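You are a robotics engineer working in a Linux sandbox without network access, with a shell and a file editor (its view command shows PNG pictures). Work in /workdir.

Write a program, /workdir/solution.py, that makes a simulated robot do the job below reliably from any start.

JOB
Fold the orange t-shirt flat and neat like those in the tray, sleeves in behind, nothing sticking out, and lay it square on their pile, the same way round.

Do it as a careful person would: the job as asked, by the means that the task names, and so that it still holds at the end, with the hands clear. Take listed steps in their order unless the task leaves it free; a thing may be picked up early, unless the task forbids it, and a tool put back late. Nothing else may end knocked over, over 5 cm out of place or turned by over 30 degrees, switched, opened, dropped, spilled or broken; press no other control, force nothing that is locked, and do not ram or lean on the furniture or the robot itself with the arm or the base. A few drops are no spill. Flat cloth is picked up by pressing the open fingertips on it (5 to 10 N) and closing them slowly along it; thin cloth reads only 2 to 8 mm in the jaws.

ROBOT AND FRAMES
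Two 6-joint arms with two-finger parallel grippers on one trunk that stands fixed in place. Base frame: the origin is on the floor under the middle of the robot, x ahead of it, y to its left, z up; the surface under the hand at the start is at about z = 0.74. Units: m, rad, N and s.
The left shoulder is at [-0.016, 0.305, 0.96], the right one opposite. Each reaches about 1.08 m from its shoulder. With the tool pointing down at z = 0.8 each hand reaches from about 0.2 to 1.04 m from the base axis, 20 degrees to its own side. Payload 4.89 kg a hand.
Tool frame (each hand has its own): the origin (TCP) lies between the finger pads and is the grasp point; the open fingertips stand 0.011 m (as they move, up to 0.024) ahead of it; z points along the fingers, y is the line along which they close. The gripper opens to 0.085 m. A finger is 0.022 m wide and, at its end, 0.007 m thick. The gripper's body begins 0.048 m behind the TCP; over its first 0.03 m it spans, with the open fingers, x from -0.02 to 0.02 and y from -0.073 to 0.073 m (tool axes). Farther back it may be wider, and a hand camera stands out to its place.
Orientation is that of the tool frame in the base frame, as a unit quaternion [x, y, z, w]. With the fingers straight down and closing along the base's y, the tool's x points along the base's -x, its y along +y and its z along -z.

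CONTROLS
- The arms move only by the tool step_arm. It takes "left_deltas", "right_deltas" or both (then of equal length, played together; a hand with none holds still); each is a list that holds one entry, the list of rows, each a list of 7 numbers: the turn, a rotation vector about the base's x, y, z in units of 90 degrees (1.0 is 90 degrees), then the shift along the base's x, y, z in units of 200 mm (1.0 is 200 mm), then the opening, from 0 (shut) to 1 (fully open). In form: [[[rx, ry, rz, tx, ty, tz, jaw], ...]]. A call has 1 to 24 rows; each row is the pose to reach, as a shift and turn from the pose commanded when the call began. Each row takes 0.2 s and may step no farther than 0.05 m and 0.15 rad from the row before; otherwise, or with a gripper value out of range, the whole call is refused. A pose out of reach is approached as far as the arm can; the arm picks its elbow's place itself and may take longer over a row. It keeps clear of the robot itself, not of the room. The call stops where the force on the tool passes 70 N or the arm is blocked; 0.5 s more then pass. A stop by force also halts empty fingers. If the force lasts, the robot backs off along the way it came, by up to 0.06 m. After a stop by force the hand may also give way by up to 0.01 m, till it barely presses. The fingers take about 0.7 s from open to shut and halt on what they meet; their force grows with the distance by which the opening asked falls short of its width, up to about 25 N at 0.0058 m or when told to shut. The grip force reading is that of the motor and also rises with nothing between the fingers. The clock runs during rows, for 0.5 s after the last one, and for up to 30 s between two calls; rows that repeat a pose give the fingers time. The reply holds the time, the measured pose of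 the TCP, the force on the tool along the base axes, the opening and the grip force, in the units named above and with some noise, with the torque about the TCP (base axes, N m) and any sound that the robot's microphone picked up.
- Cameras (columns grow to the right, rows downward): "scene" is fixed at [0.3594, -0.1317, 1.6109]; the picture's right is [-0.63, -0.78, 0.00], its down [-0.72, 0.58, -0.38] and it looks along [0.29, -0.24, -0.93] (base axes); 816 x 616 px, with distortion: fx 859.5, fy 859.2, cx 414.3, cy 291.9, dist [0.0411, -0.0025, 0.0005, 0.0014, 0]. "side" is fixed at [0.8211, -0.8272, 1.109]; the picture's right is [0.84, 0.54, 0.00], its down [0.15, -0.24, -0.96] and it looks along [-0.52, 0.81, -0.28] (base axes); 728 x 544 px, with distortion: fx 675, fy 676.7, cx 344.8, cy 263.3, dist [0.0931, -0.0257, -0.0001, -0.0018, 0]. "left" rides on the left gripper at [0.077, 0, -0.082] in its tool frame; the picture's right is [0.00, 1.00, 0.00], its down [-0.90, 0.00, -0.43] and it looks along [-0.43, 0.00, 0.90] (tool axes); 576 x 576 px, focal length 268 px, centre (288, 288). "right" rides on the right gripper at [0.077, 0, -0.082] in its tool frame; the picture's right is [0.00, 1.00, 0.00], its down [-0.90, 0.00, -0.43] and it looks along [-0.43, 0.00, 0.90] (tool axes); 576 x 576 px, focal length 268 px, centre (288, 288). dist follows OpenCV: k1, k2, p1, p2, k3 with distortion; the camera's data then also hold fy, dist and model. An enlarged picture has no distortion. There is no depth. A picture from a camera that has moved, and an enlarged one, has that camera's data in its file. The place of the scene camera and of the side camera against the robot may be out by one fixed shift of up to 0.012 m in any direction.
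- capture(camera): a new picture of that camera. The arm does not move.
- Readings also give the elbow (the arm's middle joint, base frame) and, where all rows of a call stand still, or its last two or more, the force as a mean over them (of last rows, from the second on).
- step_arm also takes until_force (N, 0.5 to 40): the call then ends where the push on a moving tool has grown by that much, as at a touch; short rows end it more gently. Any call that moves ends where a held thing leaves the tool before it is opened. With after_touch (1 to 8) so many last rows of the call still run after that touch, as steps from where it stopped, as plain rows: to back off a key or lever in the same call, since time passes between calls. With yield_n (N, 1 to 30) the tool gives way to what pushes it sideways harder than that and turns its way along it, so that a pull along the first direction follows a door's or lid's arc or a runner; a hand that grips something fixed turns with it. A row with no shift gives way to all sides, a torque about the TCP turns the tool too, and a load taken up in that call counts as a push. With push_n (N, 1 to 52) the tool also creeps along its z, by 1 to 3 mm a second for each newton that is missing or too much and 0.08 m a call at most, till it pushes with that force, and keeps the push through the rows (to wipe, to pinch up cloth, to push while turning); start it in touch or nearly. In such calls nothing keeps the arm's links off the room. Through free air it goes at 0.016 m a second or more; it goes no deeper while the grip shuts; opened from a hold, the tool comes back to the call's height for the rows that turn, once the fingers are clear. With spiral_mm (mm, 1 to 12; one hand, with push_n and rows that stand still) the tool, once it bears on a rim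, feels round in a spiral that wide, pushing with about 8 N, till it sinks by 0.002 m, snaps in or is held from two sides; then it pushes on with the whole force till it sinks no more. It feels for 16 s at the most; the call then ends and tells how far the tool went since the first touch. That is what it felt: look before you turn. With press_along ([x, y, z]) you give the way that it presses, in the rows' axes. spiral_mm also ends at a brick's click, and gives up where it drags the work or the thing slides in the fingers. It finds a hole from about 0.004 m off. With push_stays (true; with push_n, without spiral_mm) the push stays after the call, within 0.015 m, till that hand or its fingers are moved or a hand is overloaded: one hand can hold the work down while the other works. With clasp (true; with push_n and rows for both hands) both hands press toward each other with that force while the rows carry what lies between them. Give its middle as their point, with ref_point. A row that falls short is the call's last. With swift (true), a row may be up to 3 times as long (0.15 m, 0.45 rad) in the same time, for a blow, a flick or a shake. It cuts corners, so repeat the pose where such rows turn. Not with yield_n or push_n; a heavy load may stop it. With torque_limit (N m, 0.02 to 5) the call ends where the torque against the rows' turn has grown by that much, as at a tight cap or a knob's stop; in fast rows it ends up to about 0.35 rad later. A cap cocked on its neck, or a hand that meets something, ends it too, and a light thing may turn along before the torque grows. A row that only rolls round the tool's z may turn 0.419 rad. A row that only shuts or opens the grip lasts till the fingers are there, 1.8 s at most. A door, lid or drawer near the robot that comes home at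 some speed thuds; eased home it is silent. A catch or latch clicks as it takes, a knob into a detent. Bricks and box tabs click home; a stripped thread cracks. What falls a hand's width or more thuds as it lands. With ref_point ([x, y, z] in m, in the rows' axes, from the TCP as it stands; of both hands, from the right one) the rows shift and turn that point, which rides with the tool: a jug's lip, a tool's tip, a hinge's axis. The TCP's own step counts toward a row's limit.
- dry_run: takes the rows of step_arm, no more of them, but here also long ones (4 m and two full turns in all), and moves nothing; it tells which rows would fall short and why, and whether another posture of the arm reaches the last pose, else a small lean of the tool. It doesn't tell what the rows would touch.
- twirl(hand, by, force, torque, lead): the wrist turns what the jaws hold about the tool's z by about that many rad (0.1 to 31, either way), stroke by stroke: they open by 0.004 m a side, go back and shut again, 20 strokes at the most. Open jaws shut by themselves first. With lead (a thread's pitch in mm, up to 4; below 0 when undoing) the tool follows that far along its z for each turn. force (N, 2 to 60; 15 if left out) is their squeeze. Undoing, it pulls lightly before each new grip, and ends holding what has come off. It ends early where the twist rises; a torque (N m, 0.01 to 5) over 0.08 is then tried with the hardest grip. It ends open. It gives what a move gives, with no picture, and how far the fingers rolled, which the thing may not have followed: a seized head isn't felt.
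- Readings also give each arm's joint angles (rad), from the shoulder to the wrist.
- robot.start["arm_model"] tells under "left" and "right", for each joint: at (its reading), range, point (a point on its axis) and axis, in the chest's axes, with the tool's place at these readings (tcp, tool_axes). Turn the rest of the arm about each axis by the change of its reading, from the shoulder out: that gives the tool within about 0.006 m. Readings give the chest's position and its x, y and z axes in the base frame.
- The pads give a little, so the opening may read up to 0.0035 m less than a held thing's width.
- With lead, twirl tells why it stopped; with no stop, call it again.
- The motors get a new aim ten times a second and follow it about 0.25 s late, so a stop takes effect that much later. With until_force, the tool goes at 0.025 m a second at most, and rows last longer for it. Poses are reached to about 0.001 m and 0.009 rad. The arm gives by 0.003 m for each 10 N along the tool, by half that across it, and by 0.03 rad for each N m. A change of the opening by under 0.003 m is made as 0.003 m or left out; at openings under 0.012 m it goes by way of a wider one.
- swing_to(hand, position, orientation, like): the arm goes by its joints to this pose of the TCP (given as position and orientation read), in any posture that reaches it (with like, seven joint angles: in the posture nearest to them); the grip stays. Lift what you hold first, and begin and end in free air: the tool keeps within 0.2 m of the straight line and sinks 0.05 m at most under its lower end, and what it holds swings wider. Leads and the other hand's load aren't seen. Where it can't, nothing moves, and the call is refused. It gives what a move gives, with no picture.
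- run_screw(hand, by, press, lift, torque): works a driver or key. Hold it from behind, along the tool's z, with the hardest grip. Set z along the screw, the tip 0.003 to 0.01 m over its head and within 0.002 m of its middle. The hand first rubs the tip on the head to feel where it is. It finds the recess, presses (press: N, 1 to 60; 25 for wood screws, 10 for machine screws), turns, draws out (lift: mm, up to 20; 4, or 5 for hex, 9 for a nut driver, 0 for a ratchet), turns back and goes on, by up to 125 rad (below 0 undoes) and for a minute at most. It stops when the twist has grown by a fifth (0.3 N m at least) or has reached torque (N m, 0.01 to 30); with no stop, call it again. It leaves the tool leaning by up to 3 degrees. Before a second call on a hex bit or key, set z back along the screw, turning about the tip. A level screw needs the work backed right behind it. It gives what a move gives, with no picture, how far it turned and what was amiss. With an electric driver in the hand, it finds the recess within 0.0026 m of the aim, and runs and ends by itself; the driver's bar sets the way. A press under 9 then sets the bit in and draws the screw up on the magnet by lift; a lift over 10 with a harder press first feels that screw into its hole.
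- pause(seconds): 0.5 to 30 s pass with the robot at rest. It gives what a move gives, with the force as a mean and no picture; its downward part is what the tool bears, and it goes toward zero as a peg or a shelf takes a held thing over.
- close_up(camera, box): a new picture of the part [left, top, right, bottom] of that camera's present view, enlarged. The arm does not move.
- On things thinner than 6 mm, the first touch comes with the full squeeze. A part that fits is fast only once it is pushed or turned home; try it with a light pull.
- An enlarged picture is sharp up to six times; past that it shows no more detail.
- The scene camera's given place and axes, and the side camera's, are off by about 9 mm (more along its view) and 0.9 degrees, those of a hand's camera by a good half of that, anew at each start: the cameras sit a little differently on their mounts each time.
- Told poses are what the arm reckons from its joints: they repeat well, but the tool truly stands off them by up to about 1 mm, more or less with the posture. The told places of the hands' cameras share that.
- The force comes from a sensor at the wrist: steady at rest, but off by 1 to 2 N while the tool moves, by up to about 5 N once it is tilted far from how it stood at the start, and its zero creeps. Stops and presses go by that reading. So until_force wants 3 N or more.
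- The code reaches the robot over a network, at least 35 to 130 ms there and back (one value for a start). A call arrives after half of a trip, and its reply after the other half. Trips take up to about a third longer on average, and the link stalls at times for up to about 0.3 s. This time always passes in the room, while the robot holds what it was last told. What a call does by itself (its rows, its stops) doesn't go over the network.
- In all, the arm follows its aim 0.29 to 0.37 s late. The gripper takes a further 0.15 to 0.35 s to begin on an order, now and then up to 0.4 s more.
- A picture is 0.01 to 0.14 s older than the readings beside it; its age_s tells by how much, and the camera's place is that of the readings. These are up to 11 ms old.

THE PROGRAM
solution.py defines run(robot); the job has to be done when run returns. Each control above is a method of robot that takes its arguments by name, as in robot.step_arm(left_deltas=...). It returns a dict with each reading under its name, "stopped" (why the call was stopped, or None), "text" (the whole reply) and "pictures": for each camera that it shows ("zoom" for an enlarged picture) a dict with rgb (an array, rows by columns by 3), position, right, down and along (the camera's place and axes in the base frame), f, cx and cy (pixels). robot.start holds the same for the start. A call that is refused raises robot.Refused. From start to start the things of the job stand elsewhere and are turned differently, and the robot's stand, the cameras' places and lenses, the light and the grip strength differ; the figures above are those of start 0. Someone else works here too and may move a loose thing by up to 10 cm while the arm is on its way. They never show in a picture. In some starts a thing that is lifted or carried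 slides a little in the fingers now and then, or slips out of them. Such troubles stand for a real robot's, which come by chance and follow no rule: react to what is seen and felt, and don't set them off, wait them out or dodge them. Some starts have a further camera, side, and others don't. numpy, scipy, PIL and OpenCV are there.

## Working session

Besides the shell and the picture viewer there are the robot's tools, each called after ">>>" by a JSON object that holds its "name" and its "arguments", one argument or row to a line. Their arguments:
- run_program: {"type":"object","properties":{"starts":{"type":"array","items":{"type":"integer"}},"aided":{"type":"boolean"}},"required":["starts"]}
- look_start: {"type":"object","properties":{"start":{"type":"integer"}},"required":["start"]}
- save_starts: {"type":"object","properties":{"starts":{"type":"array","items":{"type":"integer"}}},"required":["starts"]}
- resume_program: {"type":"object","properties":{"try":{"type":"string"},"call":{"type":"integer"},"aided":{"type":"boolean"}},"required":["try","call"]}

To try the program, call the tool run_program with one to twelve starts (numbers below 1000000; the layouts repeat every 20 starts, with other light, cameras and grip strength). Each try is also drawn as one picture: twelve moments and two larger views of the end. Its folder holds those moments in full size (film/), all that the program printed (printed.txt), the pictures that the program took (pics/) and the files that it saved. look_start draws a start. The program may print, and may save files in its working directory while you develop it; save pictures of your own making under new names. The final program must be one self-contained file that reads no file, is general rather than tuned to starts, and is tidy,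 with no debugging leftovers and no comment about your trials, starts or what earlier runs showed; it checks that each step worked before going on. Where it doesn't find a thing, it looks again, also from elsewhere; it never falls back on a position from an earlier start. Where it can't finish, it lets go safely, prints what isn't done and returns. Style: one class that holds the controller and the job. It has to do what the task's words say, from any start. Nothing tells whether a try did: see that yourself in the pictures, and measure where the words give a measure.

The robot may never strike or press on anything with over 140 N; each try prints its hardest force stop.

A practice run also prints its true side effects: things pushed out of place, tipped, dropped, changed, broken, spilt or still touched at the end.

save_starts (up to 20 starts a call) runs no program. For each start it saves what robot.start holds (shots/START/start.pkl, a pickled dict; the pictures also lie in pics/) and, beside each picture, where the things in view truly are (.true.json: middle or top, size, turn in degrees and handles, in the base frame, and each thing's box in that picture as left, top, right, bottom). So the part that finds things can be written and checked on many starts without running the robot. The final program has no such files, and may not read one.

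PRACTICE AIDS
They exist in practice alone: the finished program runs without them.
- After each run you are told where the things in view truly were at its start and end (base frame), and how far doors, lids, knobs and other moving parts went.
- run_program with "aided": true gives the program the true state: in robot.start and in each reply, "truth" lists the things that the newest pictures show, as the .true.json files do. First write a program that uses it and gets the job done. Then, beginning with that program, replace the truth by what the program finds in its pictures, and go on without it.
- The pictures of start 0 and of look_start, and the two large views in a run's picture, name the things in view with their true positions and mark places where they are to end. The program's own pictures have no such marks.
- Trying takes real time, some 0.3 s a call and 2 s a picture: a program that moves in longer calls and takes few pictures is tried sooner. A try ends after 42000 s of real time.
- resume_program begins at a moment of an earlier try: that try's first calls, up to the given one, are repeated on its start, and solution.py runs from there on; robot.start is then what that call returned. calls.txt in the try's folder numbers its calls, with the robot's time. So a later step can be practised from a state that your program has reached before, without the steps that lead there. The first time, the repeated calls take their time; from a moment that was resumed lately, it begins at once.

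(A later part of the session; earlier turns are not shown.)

>>> {"name": "run_program", "arguments": {
  "starts": [0,1,2,3,4,5,6,7,8,9,10,11],
  "aided": true
}}

```text
start 0: the program ran to its end; ended at 28 s after 24 calls; force stops 0; side effects: none; picture: runs/006_start0/film.png
truly, at the start (base frame, m): orange t-shirt middle [0.561, -0.43, 0.775], its own corners (two of the hem, then the upper outer ends) [[0.642, -0.435, 0.742], [0.566, -0.453, 0.741], [0.544, -0.332, 0.741], [0.622, -0.503, 0.743]], the middle of its top edge [0.47, -0.377, 0.741], 17% lying open; wash tub middle [0.868, -0.115, 0.782], turned -90.0 degrees
truly, at the end (base frame, m): orange t-shirt middle [0.561, -0.43, 0.775], its own corners (two of the hem, then the upper outer ends) [[0.642, -0.435, 0.742], [0.566, -0.453, 0.741], [0.544, -0.332, 0.741], [0.622, -0.503, 0.743]], the middle of its top edge [0.47, -0.377, 0.741], 17% lying open
[   2.2      2]   | l p[0.45, 0.2, 1.224] w0.0851 F[0.2, -0.4, -1.0] g0 | r p[0.5, -0.62, 1.224] w0.0851 F[-0.6, 0.5, -0.1] g0
[   4.9      6]   | l p[0.55, 0.1, 1.174] w0.0851 F[-0.2, -0.1, -0.9] g0 | r p[0.62, -0.5, 1.174] w0.0851 F[0.1, -0.4, 0.0] g0
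[   8.9     13]   | l p[0.55, 0.05, 1.174] w0.0851 F[0.9, -0.3, -0.6] g0 | r p[0.7, -0.45, 1.175] w0.0851 F[0.0, -0.3, -0.2] g0
[  13.7     19]   | l p[0.62, 0.0, 1.074] w0.0851 F[0.6, 0.1, -0.8] g0 | r p[0.68, -0.55, 1.074] w0.0851 F[0.4, 0.0, 0.2] g0
[  17.2     24]   | l p[0.5, -0.1, 1.024] w0.0851 F[0.9, -0.2, -0.5] g0 | r p[0.55, -0.7, 1.024] w0.0851 F[0.2, 0.2, -0.2] g0
[  19.7     27]   | l p[0.45, 0.25, 1.174] w0.0851 F[0.0, 0.3, -0.7] g0 | r p[0.55, -0.25, 1.225] w0.0851 F[0.2, -0.4, -0.3] g0
[  23.6     32]   | l p[0.5, 0.05, 1.05] w0.0851 F[0.6, 0.7, 0.6] g0 | r p[0.62, -0.5, 1.05] w0.0851 F[-0.8, -3.3, 0.9] g0
[  27.7     37]   | l p[0.5, 0.05, 1.05] w0.0851 F[0.8, -0.9, -0.9] g0 | r p[0.62, -0.5, 1.05] w0.0851 F[0.5, 2.0, -0.6] g0

start 1: the program ran to its end; ended at 28 s after 24 calls; force stops 0; side effects: none; picture: runs/006_start1/film.png
truly, at the start (base frame, m): orange t-shirt middle [0.461, -0.33, 0.775], its own corners (two of the hem, then the upper outer ends) [[0.542, -0.335, 0.742], [0.466, -0.353, 0.741], [0.444, -0.232, 0.741], [0.522, -0.403, 0.743]], the middle of its top edge [0.37, -0.277, 0.741], 17% lying open; folded club shirt middle [0.432, -0.684, 0.776], turned -75.0 degrees; folded club shirt middle [0.434, -0.686, 0.755], turned -77.0 degrees; wash tub middle [0.741, -0.009, 0.782], turned -106.0 degrees; shirt tray middle [0.432, -0.691, 0.747], turned -76.0 degrees
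truly, at the end (base frame, m): orange t-shirt middle [0.461, -0.33, 0.775], its own corners (two of the hem, then the upper outer ends) [[0.542, -0.335, 0.742], [0.466, -0.353, 0.741], [0.444, -0.232, 0.741], [0.522, -0.403, 0.743]], the middle of its top edge [0.37, -0.277, 0.741], 17% lying open; folded club shirt middle [0.432, -0.684, 0.776], turned -75.0 degrees; wash tub middle [0.741, -0.009, 0.782], turned -106.0 degrees; folded club shirt middle [0.434, -0.686, 0.755], turned -77.0 degrees; shirt tray middle [0.432, -0.691, 0.747], turned -76.0 degrees
[   2.1      2]   | l p[0.45, 0.2, 1.224] w0.0851 F[-0.1, -0.4, -0.2] g0 | r p[0.5, -0.62, 1.224] w0.0851 F[0.5, 0.4, 0.5] g0
[   4.9      6]   | l p[0.549, 0.1, 1.174] w0.0851 F[0.3, 0.3, -0.3] g0 | r p[0.62, -0.499, 1.174] w0.0851 F[0.3, 0.1, 0.6] g0
[   8.8     12]   | l p[0.549, 0.05, 1.174] w0.0851 F[0.0, 0.0, 0.3] g0 | r p[0.7, -0.45, 1.174] w0.0851 F[0.1, 0.0, 0.6] g0
[  13.6     18]   | l p[0.62, -0.0, 1.074] w0.0851 F[-0.2, 0.2, 0.4] g0 | r p[0.68, -0.55, 1.074] w0.0851 F[0.4, 0.9, 0.6] g0
[  17.2     23]   | l p[0.5, -0.1, 1.024] w0.0851 F[0.0, 0.1, 0.1] g0 | r p[0.55, -0.7, 1.024] w0.0851 F[0.3, 0.9, 0.3] g0
[  19.7     26]   | l p[0.449, 0.25, 1.174] w0.0851 F[0.0, -0.3, 0.1] g0 | r p[0.55, -0.25, 1.224] w0.0851 F[0.6, 0.2, 0.6] g0
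[  23.7     31]   | l p[0.5, 0.05, 1.05] w0.0851 F[-0.5, -0.2, -0.1] g0 | r p[0.62, -0.5, 1.05] w0.0851 F[-1.2, 0.6, 0.7] g0
[  27.8     36]   | l p[0.5, 0.05, 1.05] w0.0851 F[0.4, 0.1, -0.5] g0 | r p[0.62, -0.5, 1.05] w0.0851 F[0.5, 0.7, 1.0] g0

start 2: the program ran to its end; ended at 28 s after 24 calls; force stops 0; side effects: none; picture: runs/006_start2/film.png
truly, at the start (base frame, m): orange t-shirt middle [0.511, -0.38, 0.775], its own corners (two of the hem, then the upper outer ends) [[0.592, -0.385, 0.742], [0.516, -0.403, 0.741], [0.494, -0.282, 0.741], [0.572, -0.453, 0.743]], the middle of its top edge [0.42, -0.327, 0.741], 17% lying open; folded club shirt middle [0.481, -0.764, 0.776], turned -75.0 degrees; folded club shirt middle [0.483, -0.766, 0.755], turned -78.0 degrees; shirt tray middle [0.482, -0.771, 0.747], turned -77.0 degrees; wash tub middle [0.865, -0.038, 0.782], turned -82.0 degrees
truly, at the end (base frame, m): orange t-shirt middle [0.511, -0.38, 0.775], its own corners (two of the hem, then the upper outer ends) [[0.592, -0.385, 0.742], [0.516, -0.403, 0.741], [0.494, -0.282, 0.741], [0.572, -0.453, 0.743]], the middle of its top edge [0.42, -0.327, 0.741], 17% lying open; folded club shirt middle [0.481, -0.764, 0.776], turned -75.0 degrees; folded club shirt middle [0.483, -0.766, 0.755], turned -78.0 degrees; shirt tray middle [0.482, -0.771, 0.747], turned -77.0 degrees
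[   2.1      2]   | l p[0.45, 0.2, 1.224] w0.0853 F[-0.2, -0.9, 0.4] g0 | r p[0.5, -0.62, 1.224] w0.0853 F[-0.4, 0.0, -0.4] g0
[   4.8      6]   | l p[0.549, 0.1, 1.174] w0.0853 F[-0.1, -0.2, -0.2] g0 | r p[0.62, -0.5, 1.174] w0.0853 F[-0.6, -0.2, 0.1] g0
[   8.6     12]   | l p[0.55, 0.05, 1.174] w0.0853 F[0.4, 0.9, -0.2] g0 | r p[0.7, -0.45, 1.174] w0.0853 F[-0.4, -0.1, -0.2] g0
[  13.3     19]   | l p[0.62, 0.0, 1.074] w0.0853 F[0.3, -0.3, 0.1] g0 | r p[0.68, -0.55, 1.074] w0.0853 F[-0.3, 0.5, -0.7] g0
[  16.7     23]   | l p[0.499, -0.1, 1.024] w0.0853 F[0.2, 0.0, 1.0] g0 | r p[0.55, -0.7, 1.024] w0.0853 F[-0.1, 0.7, -0.5] g0
[  19.2     27]   | l p[0.449, 0.25, 1.174] w0.0853 F[0.2, -0.8, -0.1] g0 | r p[0.55, -0.25, 1.224] w0.0853 F[-0.3, 0.0, 0.2] g0
[  23.1     32]   | l p[0.5, 0.05, 1.051] w0.0853 F[-0.1, -0.9, 0.2] g0 | r p[0.62, -0.5, 1.05] w0.0853 F[-1.0, 0.2, 0.4] g0
[  27.3     37]   | l p[0.5, 0.05, 1.05] w0.0853 F[1.8, -0.2, 0.6] g0 | r p[0.62, -0.5, 1.05] w0.0853 F[0.0, -0.2, 0.4] g0

start 3: the program ran to its end; ended at 28 s after 24 calls; force stops 0; side effects: none; picture: runs/006_start3/film.png
truly, at the start (base frame, m): orange t-shirt middle [0.529, -0.46, 0.775], its own corners (two of the hem, then the upper outer ends) [[0.448, -0.456, 0.742], [0.524, -0.437, 0.741], [0.545, -0.558, 0.741], [0.468, -0.387, 0.743]], the middle of its top edge [0.62, -0.513, 0.741], 17% lying open; wash tub middle [0.824, -0.146, 0.782], turned -87.0 degrees; folded club shirt middle [0.518, -0.921, 0.776], turned -89.0 degrees
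truly, at the end (base frame, m): orange t-shirt middle [0.529, -0.46, 0.775], its own corners (two of the hem, then the upper outer ends) [[0.448, -0.456, 0.742], [0.524, -0.437, 0.741], [0.545, -0.558, 0.741], [0.468, -0.387, 0.743]], the middle of its top edge [0.62, -0.513, 0.741], 17% lying open
[   2.0      2]   | l p[0.45, 0.2, 1.224] w0.0853 F[0.0, -0.5, -0.4] g0 | r p[0.5, -0.62, 1.224] w0.0853 F[0.3, 0.3, 0.7] g0
[   4.8      7]   | l p[0.55, 0.1, 1.174] w0.0853 F[-0.1, 0.4, 0.0] g0 | r p[0.62, -0.5, 1.174] w0.0853 F[0.1, -0.1, 0.8] g0
[   8.8     14]   | l p[0.55, 0.05, 1.174] w0.0853 F[0.2, 0.4, -0.2] g0 | r p[0.7, -0.45, 1.174] w0.0853 F[0.3, 0.1, 0.6] g0
[  13.6     20]   | l p[0.62, -0.0, 1.074] w0.0853 F[-0.6, 0.4, 0.6] g0 | r p[0.68, -0.55, 1.074] w0.0853 F[0.0, -0.2, 0.2] g0
[  17.2     27]   | l p[0.5, -0.1, 1.024] w0.0853 F[-0.2, 0.1, 0.4] g0 | r p[0.55, -0.7, 1.024] w0.0853 F[0.6, -0.1, 0.7] g0
[  19.8     30]   | l p[0.45, 0.25, 1.174] w0.0853 F[0.2, 0.0, 0.3] g0 | r p[0.55, -0.249, 1.224] w0.0853 F[0.7, -0.3, 0.1] g0
[  23.8     35]   | l p[0.5, 0.05, 1.05] w0.0853 F[-1.3, 1.4, -0.6] g0 | r p[0.62, -0.499, 1.05] w0.0853 F[-0.8, -1.3, 0.9] g0
[  28.0     40]   | l p[0.5, 0.05, 1.05] w0.0853 F[1.3, -0.4, 0.8] g0 | r p[0.62, -0.5, 1.05] w0.0853 F[0.7, 0.3, -0.8] g0

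start 4: the program ran to its end; ended at 29 s after 24 calls; force stops 0; side effects: none; picture: runs/006_start4/film.png
truly, at the start (base frame, m): orange t-shirt middle [0.611, -0.28, 0.775], its own corners (two of the hem, then the upper outer ends) [[0.692, -0.285, 0.742], [0.616, -0.303, 0.741], [0.594, -0.182, 0.741], [0.672, -0.353, 0.743]], the middle of its top edge [0.52, -0.227, 0.741], 17% lying open; folded club shirt middle [0.568, -0.695, 0.776], turned -84.0 degrees; folded club shirt middle [0.57, -0.7, 0.755], turned -87.0 degrees; shirt tray middle [0.568, -0.702, 0.747], turned -85.0 degrees
truly, at the end (base frame, m): orange t-shirt middle [0.611, -0.28, 0.775], its own corners (two of the hem, then the upper outer ends) [[0.692, -0.285, 0.742], [0.616, -0.303, 0.741], [0.594, -0.182, 0.741], [0.672, -0.353, 0.743]], the middle of its top edge [0.52, -0.227, 0.741], 17% lying open; folded club shirt middle [0.568, -0.695, 0.776], turned -84.0 degrees; folded club shirt middle [0.57, -0.7, 0.755], turned -87.0 degrees; shirt tray middle [0.568, -0.702, 0.747], turned -85.0 degrees
[   2.0      2]   | l p[0.45, 0.2, 1.224] w0.0851 F[0.2, 0.0, -0.5] g0 | r p[0.5, -0.62, 1.224] w0.0851 F[-0.2, 0.2, -0.2] g0
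[   4.9      7]   | l p[0.551, 0.099, 1.174] w0.0851 F[0.0, 0.3, 0.0] g0 | r p[0.62, -0.5, 1.174] w0.0851 F[-0.4, 0.4, 0.0] g0
[   9.0     13]   | l p[0.55, 0.05, 1.174] w0.0851 F[0.5, -0.4, 0.6] g0 | r p[0.7, -0.45, 1.174] w0.0851 F[-0.7, 0.0, -0.2] g0
[  13.8     19]   | l p[0.62, -0.0, 1.074] w0.0851 F[-0.7, 0.0, 0.5] g0 | r p[0.68, -0.55, 1.074] w0.0851 F[-0.7, 0.3, -0.5] g0
[  17.5     26]   | l p[0.5, -0.1, 1.024] w0.0851 F[-0.7, 0.3, 1.2] g0 | r p[0.55, -0.7, 1.024] w0.0851 F[0.0, 0.5, 0.0] g0
[  20.3     31]   | l p[0.45, 0.249, 1.174] w0.0851 F[-0.4, -0.6, -0.3] g0 | r p[0.55, -0.25, 1.224] w0.0851 F[-0.3, -0.1, -0.1] g0
[  24.4     36]   | l p[0.499, 0.05, 1.05] w0.0851 F[-0.9, -0.8, 0.9] g0 | r p[0.62, -0.5, 1.05] w0.0851 F[-0.6, -0.3, 1.1] g0
[  28.7     44]   | l p[0.5, 0.05, 1.05] w0.0851 F[-0.3, 1.1, 0.2] g0 | r p[0.62, -0.5, 1.05] w0.0851 F[-0.8, 0.8, -0.9] g0

start 5: the program ran to its end; ended at 29 s after 24 calls; force stops 0; side effects: none; picture: runs/006_start5/film.png
truly, at the start (base frame, m): orange t-shirt middle [0.479, -0.41, 0.775], its own corners (two of the hem, then the upper outer ends) [[0.398, -0.406, 0.742], [0.474, -0.387, 0.741], [0.495, -0.508, 0.741], [0.418, -0.337, 0.743]], the middle of its top edge [0.57, -0.463, 0.741], 17% lying open; wash tub middle [0.767, -0.114, 0.782], turned -110.0 degrees; folded club shirt middle [0.455, -0.855, 0.776], turned -86.0 degrees; folded club shirt middle [0.456, -0.861, 0.755], turned -88.0 degrees
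truly, at the end (base frame, m): orange t-shirt middle [0.479, -0.41, 0.775], its own corners (two of the hem, then the upper outer ends) [[0.398, -0.406, 0.742], [0.474, -0.387, 0.741], [0.495, -0.508, 0.741], [0.418, -0.337, 0.743]], the middle of its top edge [0.57, -0.463, 0.741], 17% lying open; wash tub middle [0.767, -0.114, 0.782], turned -110.0 degrees
[   2.2      2]   | l p[0.45, 0.201, 1.224] w0.0851 F[0.2, -0.8, -0.2] g0 | r p[0.5, -0.62, 1.224] w0.0851 F[-0.3, 0.7, -0.3] g0
[   5.0      8]   | l p[0.55, 0.1, 1.174] w0.0851 F[-0.4, 0.3, 0.1] g0 | r p[0.62, -0.5, 1.174] w0.0851 F[0.3, 0.6, 0.0] g0
[   9.1     14]   | l p[0.55, 0.051, 1.174] w0.0851 F[0.0, 0.1, 0.0] g0 | r p[0.7, -0.45, 1.174] w0.0851 F[0.4, 0.2, 0.4] g0
[  13.9     20]   | l p[0.62, 0.0, 1.074] w0.0851 F[0.1, -0.1, 0.3] g0 | r p[0.68, -0.55, 1.074] w0.0851 F[0.4, 0.9, 0.4] g0
[  17.5     26]   | l p[0.5, -0.1, 1.024] w0.0851 F[0.0, -0.1, -0.3] g0 | r p[0.55, -0.7, 1.024] w0.0851 F[0.6, 0.8, 0.3] g0
[  20.2     31]   | l p[0.45, 0.251, 1.174] w0.0851 F[-0.2, -0.2, 0.1] g0 | r p[0.55, -0.25, 1.224] w0.0851 F[0.5, 0.4, -0.3] g0
[  24.2     38]   | l p[0.5, 0.05, 1.05] w0.0851 F[0.6, 0.3, 1.2] g0 | r p[0.62, -0.5, 1.05] w0.0851 F[-0.8, -0.1, 1.6] g0
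[  28.4     44]   | l p[0.5, 0.05, 1.05] w0.0851 F[-1.0, -0.3, -1.0] g0 | r p[0.62, -0.5, 1.05] w0.0851 F[0.9, 1.4, -0.4] g0

start 6: the program ran to its end; ended at 27 s after 24 calls; force stops 0; side effects: none; picture: runs/006_start6/film.png
truly, at the start (base frame, m): orange t-shirt middle [0.461, -0.43, 0.775], its own corners (two of the hem, then the upper outer ends) [[0.542, -0.435, 0.742], [0.466, -0.453, 0.741], [0.444, -0.332, 0.741], [0.522, -0.503, 0.743]], the middle of its top edge [0.37, -0.377, 0.741], 17% lying open; folded club shirt middle [0.424, -0.835, 0.776], turned -76.0 degrees; wash tub middle [0.767, -0.067, 0.782], turned -91.0 degrees; folded club shirt middle [0.427, -0.837, 0.755], turned -78.0 degrees; shirt tray middle [0.425, -0.842, 0.747], turned -77.0 degrees
truly, at the end (base frame, m): orange t-shirt middle [0.461, -0.43, 0.775], its own corners (two of the hem, then the upper outer ends) [[0.542, -0.435, 0.742], [0.466, -0.453, 0.741], [0.444, -0.332, 0.741], [0.522, -0.503, 0.743]], the middle of its top edge [0.37, -0.377, 0.741], 17% lying open; wash tub middle [0.767, -0.067, 0.782], turned -91.0 degrees
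[   2.1      2]   | l p[0.45, 0.2, 1.224] w0.0853 F[1.1, -0.5, -0.4] g0 | r p[0.5, -0.62, 1.224] w0.0853 F[-0.1, 0.2, -0.3] g0
[   4.8      6]   | l p[0.55, 0.1, 1.174] w0.0853 F[0.0, -0.5, -0.3] g0 | r p[0.621, -0.5, 1.174] w0.0853 F[0.0, -0.1, 0.2] g0
[   8.6     11]   | l p[0.551, 0.05, 1.174] w0.0853 F[0.2, -0.1, -0.9] g0 | r p[0.7, -0.449, 1.174] w0.0853 F[-0.3, 0.0, 0.3] g0
[  13.2     18]   | l p[0.62, -0.0, 1.074] w0.0853 F[0.2, 0.0, -0.2] g0 | r p[0.68, -0.549, 1.074] w0.0853 F[0.0, 0.1, 0.3] g0
[  16.7     23]   | l p[0.501, -0.1, 1.024] w0.0853 F[0.2, 0.3, -0.4] g0 | r p[0.55, -0.7, 1.024] w0.0853 F[0.2, -0.1, 0.4] g0
[  19.1     27]   | l p[0.45, 0.25, 1.174] w0.0853 F[0.1, -0.7, -0.8] g0 | r p[0.55, -0.25, 1.224] w0.0853 F[-0.3, -0.2, 0.3] g0
[  23.0     33]   | l p[0.5, 0.05, 1.05] w0.0853 F[0.7, 0.0, -0.4] g0 | r p[0.62, -0.5, 1.05] w0.0853 F[0.5, 0.1, -0.4] g0
[  27.0     39]   | l p[0.5, 0.05, 1.05] w0.0853 F[0.0, -0.7, -0.2] g0 | r p[0.62, -0.5, 1.05] w0.0853 F[-1.1, -0.2, 0.5] g0

start 7: the program ran to its end; ended at 27 s after 24 calls; force stops 0; side effects: none; picture: runs/006_start7/film.png
truly, at the start (base frame, m): orange t-shirt middle [0.661, -0.33, 0.775], its own corners (two of the hem, then the upper outer ends) [[0.742, -0.335, 0.742], [0.666, -0.353, 0.741], [0.644, -0.232, 0.741], [0.722, -0.403, 0.743]], the middle of its top edge [0.57, -0.277, 0.741], 17% lying open
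truly, at the end (base frame, m): orange t-shirt middle [0.661, -0.33, 0.775], its own corners (two of the hem, then the upper outer ends) [[0.742, -0.335, 0.742], [0.666, -0.353, 0.741], [0.644, -0.232, 0.741], [0.722, -0.403, 0.743]], the middle of its top edge [0.57, -0.277, 0.741], 17% lying open; folded club shirt middle [0.654, -0.756, 0.776], turned -101.0 degrees; folded club shirt middle [0.65, -0.77, 0.755], turned -104.0 degrees; shirt tray middle [0.651, -0.763, 0.747], turned -102.0 degrees
[   2.0      2]   | l p[0.449, 0.2, 1.224] w0.0852 F[-0.1, 0.7, 0.2] g0 | r p[0.5, -0.62, 1.224] w0.0852 F[-0.6, -0.2, -0.4] g0
[   4.6      7]   | l p[0.55, 0.1, 1.174] w0.0852 F[-0.2, 0.9, 0.1] g0 | r p[0.62, -0.499, 1.174] w0.0852 F[-0.1, -0.1, -0.2] g0
[   8.4     13]   | l p[0.55, 0.05, 1.174] w0.0852 F[0.3, 0.4, 0.3] g0 | r p[0.7, -0.45, 1.174] w0.0852 F[-0.3, -0.4, 0.1] g0
[  13.0     19]   | l p[0.62, -0.0, 1.074] w0.0852 F[0.1, 0.6, 0.2] g0 | r p[0.68, -0.55, 1.074] w0.0852 F[-0.2, 0.2, 0.3] g0
[  16.5     25]   | l p[0.5, -0.1, 1.024] w0.0852 F[0.2, 0.6, 0.2] g0 | r p[0.55, -0.7, 1.025] w0.0852 F[-0.1, 0.2, 0.2] g0
[  18.9     31]   | l p[0.449, 0.25, 1.174] w0.0852 F[-0.3, 0.0, 0.0] g0 | r p[0.55, -0.25, 1.224] w0.0852 F[-0.2, -0.3, 0.3] g0
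[  22.7     36]   | l p[0.5, 0.05, 1.05] w0.0852 F[-0.2, 2.2, 0.0] g0 | r p[0.62, -0.5, 1.05] w0.0852 F[0.5, 0.5, 1.1] g0
[  26.7     45]   | l p[0.5, 0.05, 1.05] w0.0852 F[-0.5, -0.4, 0.2] g0 | r p[0.62, -0.499, 1.05] w0.0852 F[-1.2, -0.9, -0.7] g0

start 8: the program ran to its end; ended at 28 s after 24 calls; force stops 0; side effects: none; picture: runs/006_start8/film.png
truly, at the start (base frame, m): orange t-shirt middle [0.529, -0.31, 0.775], its own corners (two of the hem, then the upper outer ends) [[0.448, -0.305, 0.742], [0.524, -0.287, 0.741], [0.546, -0.408, 0.741], [0.468, -0.237, 0.743]], the middle of its top edge [0.62, -0.363, 0.741], 17% lying open; folded club shirt middle [0.507, -0.724, 0.776], turned -93.0 degrees; folded club shirt middle [0.505, -0.736, 0.755], turned -96.0 degrees; shirt tray middle [0.506, -0.731, 0.747], turned -95.0 degrees
truly, at the end (base frame, m): orange t-shirt middle [0.529, -0.31, 0.775], its own corners (two of the hem, then the upper outer ends) [[0.448, -0.305, 0.742], [0.524, -0.287, 0.741], [0.546, -0.408, 0.741], [0.468, -0.237, 0.743]], the middle of its top edge [0.62, -0.363, 0.741], 17% lying open; folded club shirt middle [0.507, -0.724, 0.776], turned -93.0 degrees; folded club shirt middle [0.505, -0.736, 0.755], turned -96.0 degrees; shirt tray middle [0.506, -0.731, 0.747], turned -95.0 degrees
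[   2.1      2]   | l p[0.45, 0.2, 1.224] w0.0851 F[-0.1, -0.2, -0.1] g0 | r p[0.5, -0.62, 1.224] w0.0851 F[0.5, -1.0, 1.3] g0
[   4.8      7]   | l p[0.55, 0.1, 1.174] w0.0851 F[-0.4, 0.4, -0.3] g0 | r p[0.62, -0.5, 1.174] w0.0851 F[-0.6, -0.2, 1.2] g0
[   8.7     13]   | l p[0.55, 0.05, 1.174] w0.0851 F[-0.1, 0.5, 0.2] g0 | r p[0.7, -0.45, 1.174] w0.0851 F[-0.1, -1.2, 1.0] g0
[  13.6     20]   | l p[0.62, -0.0, 1.074] w0.0851 F[0.2, 0.5, 0.3] g0 | r p[0.68, -0.55, 1.074] w0.0851 F[-0.3, -2.0, 0.5] g0
[  17.1     27]   | l p[0.5, -0.1, 1.024] w0.0851 F[0.1, 0.5, 0.0] g0 | r p[0.55, -0.7, 1.024] w0.0851 F[0.7, -0.9, 0.9] g0
[  19.6     31]   | l p[0.449, 0.25, 1.175] w0.0851 F[0.3, 0.0, -0.1] g0 | r p[0.55, -0.25, 1.224] w0.0851 F[0.3, -1.5, 0.8] g0
[  23.5     37]   | l p[0.5, 0.05, 1.05] w0.0851 F[1.8, 1.8, -0.3] g0 | r p[0.62, -0.5, 1.05] w0.0851 F[0.5, 1.1, 2.0] g0
[  27.5     44]   | l p[0.5, 0.05, 1.05] w0.0851 F[-1.3, -0.2, 0.0] g0 | r p[0.62, -0.5, 1.05] w0.0851 F[-1.4, -1.1, 0.1] g0

start 9: the program ran to its end; ended at 28 s after 24 calls; force stops 0; side effects: none; picture: runs/006_start9/film.png
truly, at the start (base frame, m): orange t-shirt middle [0.579, -0.36, 0.775], its own corners (two of the hem, then the upper outer ends) [[0.498, -0.356, 0.742], [0.574, -0.337, 0.741], [0.595, -0.458, 0.741], [0.518, -0.287, 0.743]], the middle of its top edge [0.67, -0.413, 0.741], 17% lying open; folded club shirt middle [0.529, -0.78, 0.776], turned -83.0 degrees; folded club shirt middle [0.531, -0.784, 0.755], turned -86.0 degrees
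truly, at the end (base frame, m): orange t-shirt middle [0.579, -0.36, 0.775], its own corners (two of the hem, then the upper outer ends) [[0.498, -0.356, 0.742], [0.574, -0.337, 0.741], [0.595, -0.458, 0.741], [0.518, -0.287, 0.743]], the middle of its top edge [0.67, -0.413, 0.741], 17% lying open; folded club shirt middle [0.529, -0.78, 0.776], turned -83.0 degrees; folded club shirt middle [0.531, -0.784, 0.755], turned -86.0 degrees; shirt tray middle [0.528, -0.787, 0.747], turned -85.0 degrees
[   2.1      2]   | l p[0.45, 0.2, 1.224] w0.0853 F[-0.4, -0.1, 0.2] g0 | r p[0.5, -0.62, 1.224] w0.0853 F[-0.4, -0.4, 0.4] g0
[   4.8      6]   | l p[0.55, 0.1, 1.174] w0.0853 F[0.0, 0.2, -0.2] g0 | r p[0.62, -0.5, 1.174] w0.0853 F[-0.4, -0.3, 0.2] g0
[   8.8     13]   | l p[0.55, 0.05, 1.174] w0.0853 F[0.5, 0.5, 0.1] g0 | r p[0.7, -0.45, 1.174] w0.0853 F[0.0, 0.3, 0.6] g0
[  13.5     19]   | l p[0.62, -0.0, 1.074] w0.0853 F[0.0, -0.1, 0.2] g0 | r p[0.68, -0.55, 1.074] w0.0853 F[-0.2, 0.4, 0.1] g0
[  17.1     24]   | l p[0.5, -0.1, 1.024] w0.0853 F[-0.4, -0.1, -0.5] g0 | r p[0.55, -0.7, 1.024] w0.0853 F[0.3, 0.6, 0.2] g0
[  19.6     27]   | l p[0.45, 0.25, 1.174] w0.0853 F[-0.1, -0.2, -0.1] g0 | r p[0.55, -0.25, 1.224] w0.0853 F[0.5, -0.1, 0.8] g0
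[  23.6     32]   | l p[0.5, 0.05, 1.051] w0.0853 F[-0.1, -0.7, -1.6] g0 | r p[0.62, -0.5, 1.05] w0.0853 F[1.0, 0.7, 0.0] g0
[  27.6     37]   | l p[0.5, 0.05, 1.05] w0.0853 F[0.0, 0.3, 0.9] g0 | r p[0.62, -0.5, 1.051] w0.0853 F[-1.0, 0.3, 0.1] g0

start 10: the program ran to its end; ended at 28 s after 24 calls; force stops 0; side effects: none; picture: runs/006_start10/film.png
truly, at the start (base frame, m): orange t-shirt middle [0.661, -0.43, 0.775], its own corners (two of the hem, then the upper outer ends) [[0.742, -0.435, 0.742], [0.666, -0.453, 0.741], [0.644, -0.332, 0.741], [0.722, -0.503, 0.743]], the middle of its top edge [0.57, -0.377, 0.741], 17% lying open; wash tub middle [0.941, -0.076, 0.782], turned -94.0 degrees
truly, at the end (base frame, m): orange t-shirt middle [0.661, -0.43, 0.775], its own corners (two of the hem, then the upper outer ends) [[0.742, -0.435, 0.742], [0.666, -0.453, 0.741], [0.644, -0.332, 0.741], [0.722, -0.503, 0.743]], the middle of its top edge [0.57, -0.377, 0.741], 17% lying open; folded club shirt middle [0.66, -0.798, 0.776], turned -85.0 degrees; folded club shirt middle [0.662, -0.802, 0.755], turned -87.0 degrees; shirt tray middle [0.659, -0.805, 0.747], turned -86.0 degrees
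[   2.1      2]   | l p[0.45, 0.199, 1.223] w0.0853 F[0.0, -0.2, 0.1] g0 | r p[0.501, -0.62, 1.224] w0.0853 F[-0.4, -0.2, 0.1] g0
[   4.8      6]   | l p[0.55, 0.1, 1.174] w0.0853 F[0.1, 0.0, 0.4] g0 | r p[0.62, -0.5, 1.174] w0.0853 F[0.0, -0.5, 0.8] g0
[   8.7     12]   | l p[0.55, 0.05, 1.174] w0.0853 F[0.0, 0.2, -0.3] g0 | r p[0.7, -0.45, 1.174] w0.0853 F[-0.2, -0.2, 0.0] g0
[  13.4     18]   | l p[0.619, -0.0, 1.074] w0.0853 F[0.2, -0.2, 0.0] g0 | r p[0.68, -0.55, 1.074] w0.0853 F[0.4, -0.2, 0.0] g0
[  16.9     24]   | l p[0.5, -0.1, 1.024] w0.0853 F[0.2, -0.2, -0.1] g0 | r p[0.551, -0.7, 1.024] w0.0853 F[0.1, -0.2, 0.0] g0
[  19.4     29]   | l p[0.449, 0.25, 1.174] w0.0853 F[0.2, 0.1, 0.2] g0 | r p[0.55, -0.25, 1.224] w0.0853 F[0.3, 0.1, 0.6] g0
[  23.3     34]   | l p[0.5, 0.049, 1.05] w0.0853 F[-0.3, 0.1, 0.1] g0 | r p[0.62, -0.5, 1.05] w0.0853 F[0.0, 1.2, 1.0] g0
[  27.3     43]   | l p[0.5, 0.05, 1.05] w0.0853 F[0.6, -0.1, 0.1] g0 | r p[0.621, -0.5, 1.05] w0.0853 F[-0.1, -0.5, -0.4] g0

start 11: the program ran to its end; ended at 27 s after 24 calls; force stops 0; side effects: none; picture: runs/006_start11/film.png
truly, at the start (base frame, m): orange t-shirt middle [0.561, -0.33, 0.775], its own corners (two of the hem, then the upper outer ends) [[0.642, -0.335, 0.742], [0.566, -0.353, 0.741], [0.544, -0.232, 0.741], [0.622, -0.403, 0.743]], the middle of its top edge [0.47, -0.277, 0.741], 17% lying open; folded club shirt middle [0.559, -0.775, 0.776], turned -80.0 degrees; folded club shirt middle [0.562, -0.776, 0.755], turned -83.0 degrees; shirt tray middle [0.559, -0.782, 0.747], turned -82.0 degrees; wash tub middle [0.846, 0.012, 0.782], turned -92.0 degrees
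truly, at the end (base frame, m): orange t-shirt middle [0.561, -0.33, 0.775], its own corners (two of the hem, then the upper outer ends) [[0.642, -0.335, 0.742], [0.566, -0.353, 0.741], [0.544, -0.232, 0.741], [0.622, -0.403, 0.743]], the middle of its top edge [0.47, -0.277, 0.741], 17% lying open; folded club shirt middle [0.559, -0.775, 0.776], turned -80.0 degrees; folded club shirt middle [0.562, -0.776, 0.755], turned -83.0 degrees; shirt tray middle [0.559, -0.782, 0.747], turned -82.0 degrees
[   1.9      2]   | l p[0.45, 0.2, 1.224] w0.0851 F[-0.7, -0.5, -0.2] g0 | r p[0.5, -0.62, 1.224] w0.0851 F[0.3, -0.5, -0.5] g0
[   4.5      6]   | l p[0.55, 0.1, 1.173] w0.0851 F[-0.6, 0.0, -0.4] g0 | r p[0.62, -0.5, 1.174] w0.0851 F[-0.3, 0.1, -0.1] g0
[   8.3     11]   | l p[0.55, 0.05, 1.174] w0.0851 F[-0.9, -0.3, -0.1] g0 | r p[0.7, -0.45, 1.174] w0.0851 F[-0.7, 0.2, -0.7] g0
[  12.9     18]   | l p[0.62, -0.0, 1.074] w0.0851 F[0.1, -0.3, 1.0] g0 | r p[0.68, -0.55, 1.074] w0.0851 F[-0.2, 0.3, 0.0] g0
[  16.3     22]   | l p[0.5, -0.1, 1.024] w0.0851 F[-0.8, -0.3, -0.4] g0 | r p[0.55, -0.7, 1.024] w0.0851 F[0.0, 0.2, -0.1] g0
[  18.7     26]   | l p[0.45, 0.25, 1.174] w0.0851 F[-0.4, -0.4, 0.2] g0 | r p[0.55, -0.25, 1.224] w0.0851 F[0.2, -0.1, -0.3] g0
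[  22.5     30]   | l p[0.5, 0.05, 1.05] w0.0851 F[-0.6, -1.1, -0.3] g0 | r p[0.62, -0.5, 1.05] w0.0851 F[-1.2, -0.9, 1.4] g0
[  26.5     35]   | l p[0.5, 0.05, 1.05] w0.0851 F[-1.0, 0.0, 1.1] g0 | r p[0.62, -0.5, 1.05] w0.0851 F[0.3, 0.7, -1.9] g0
```

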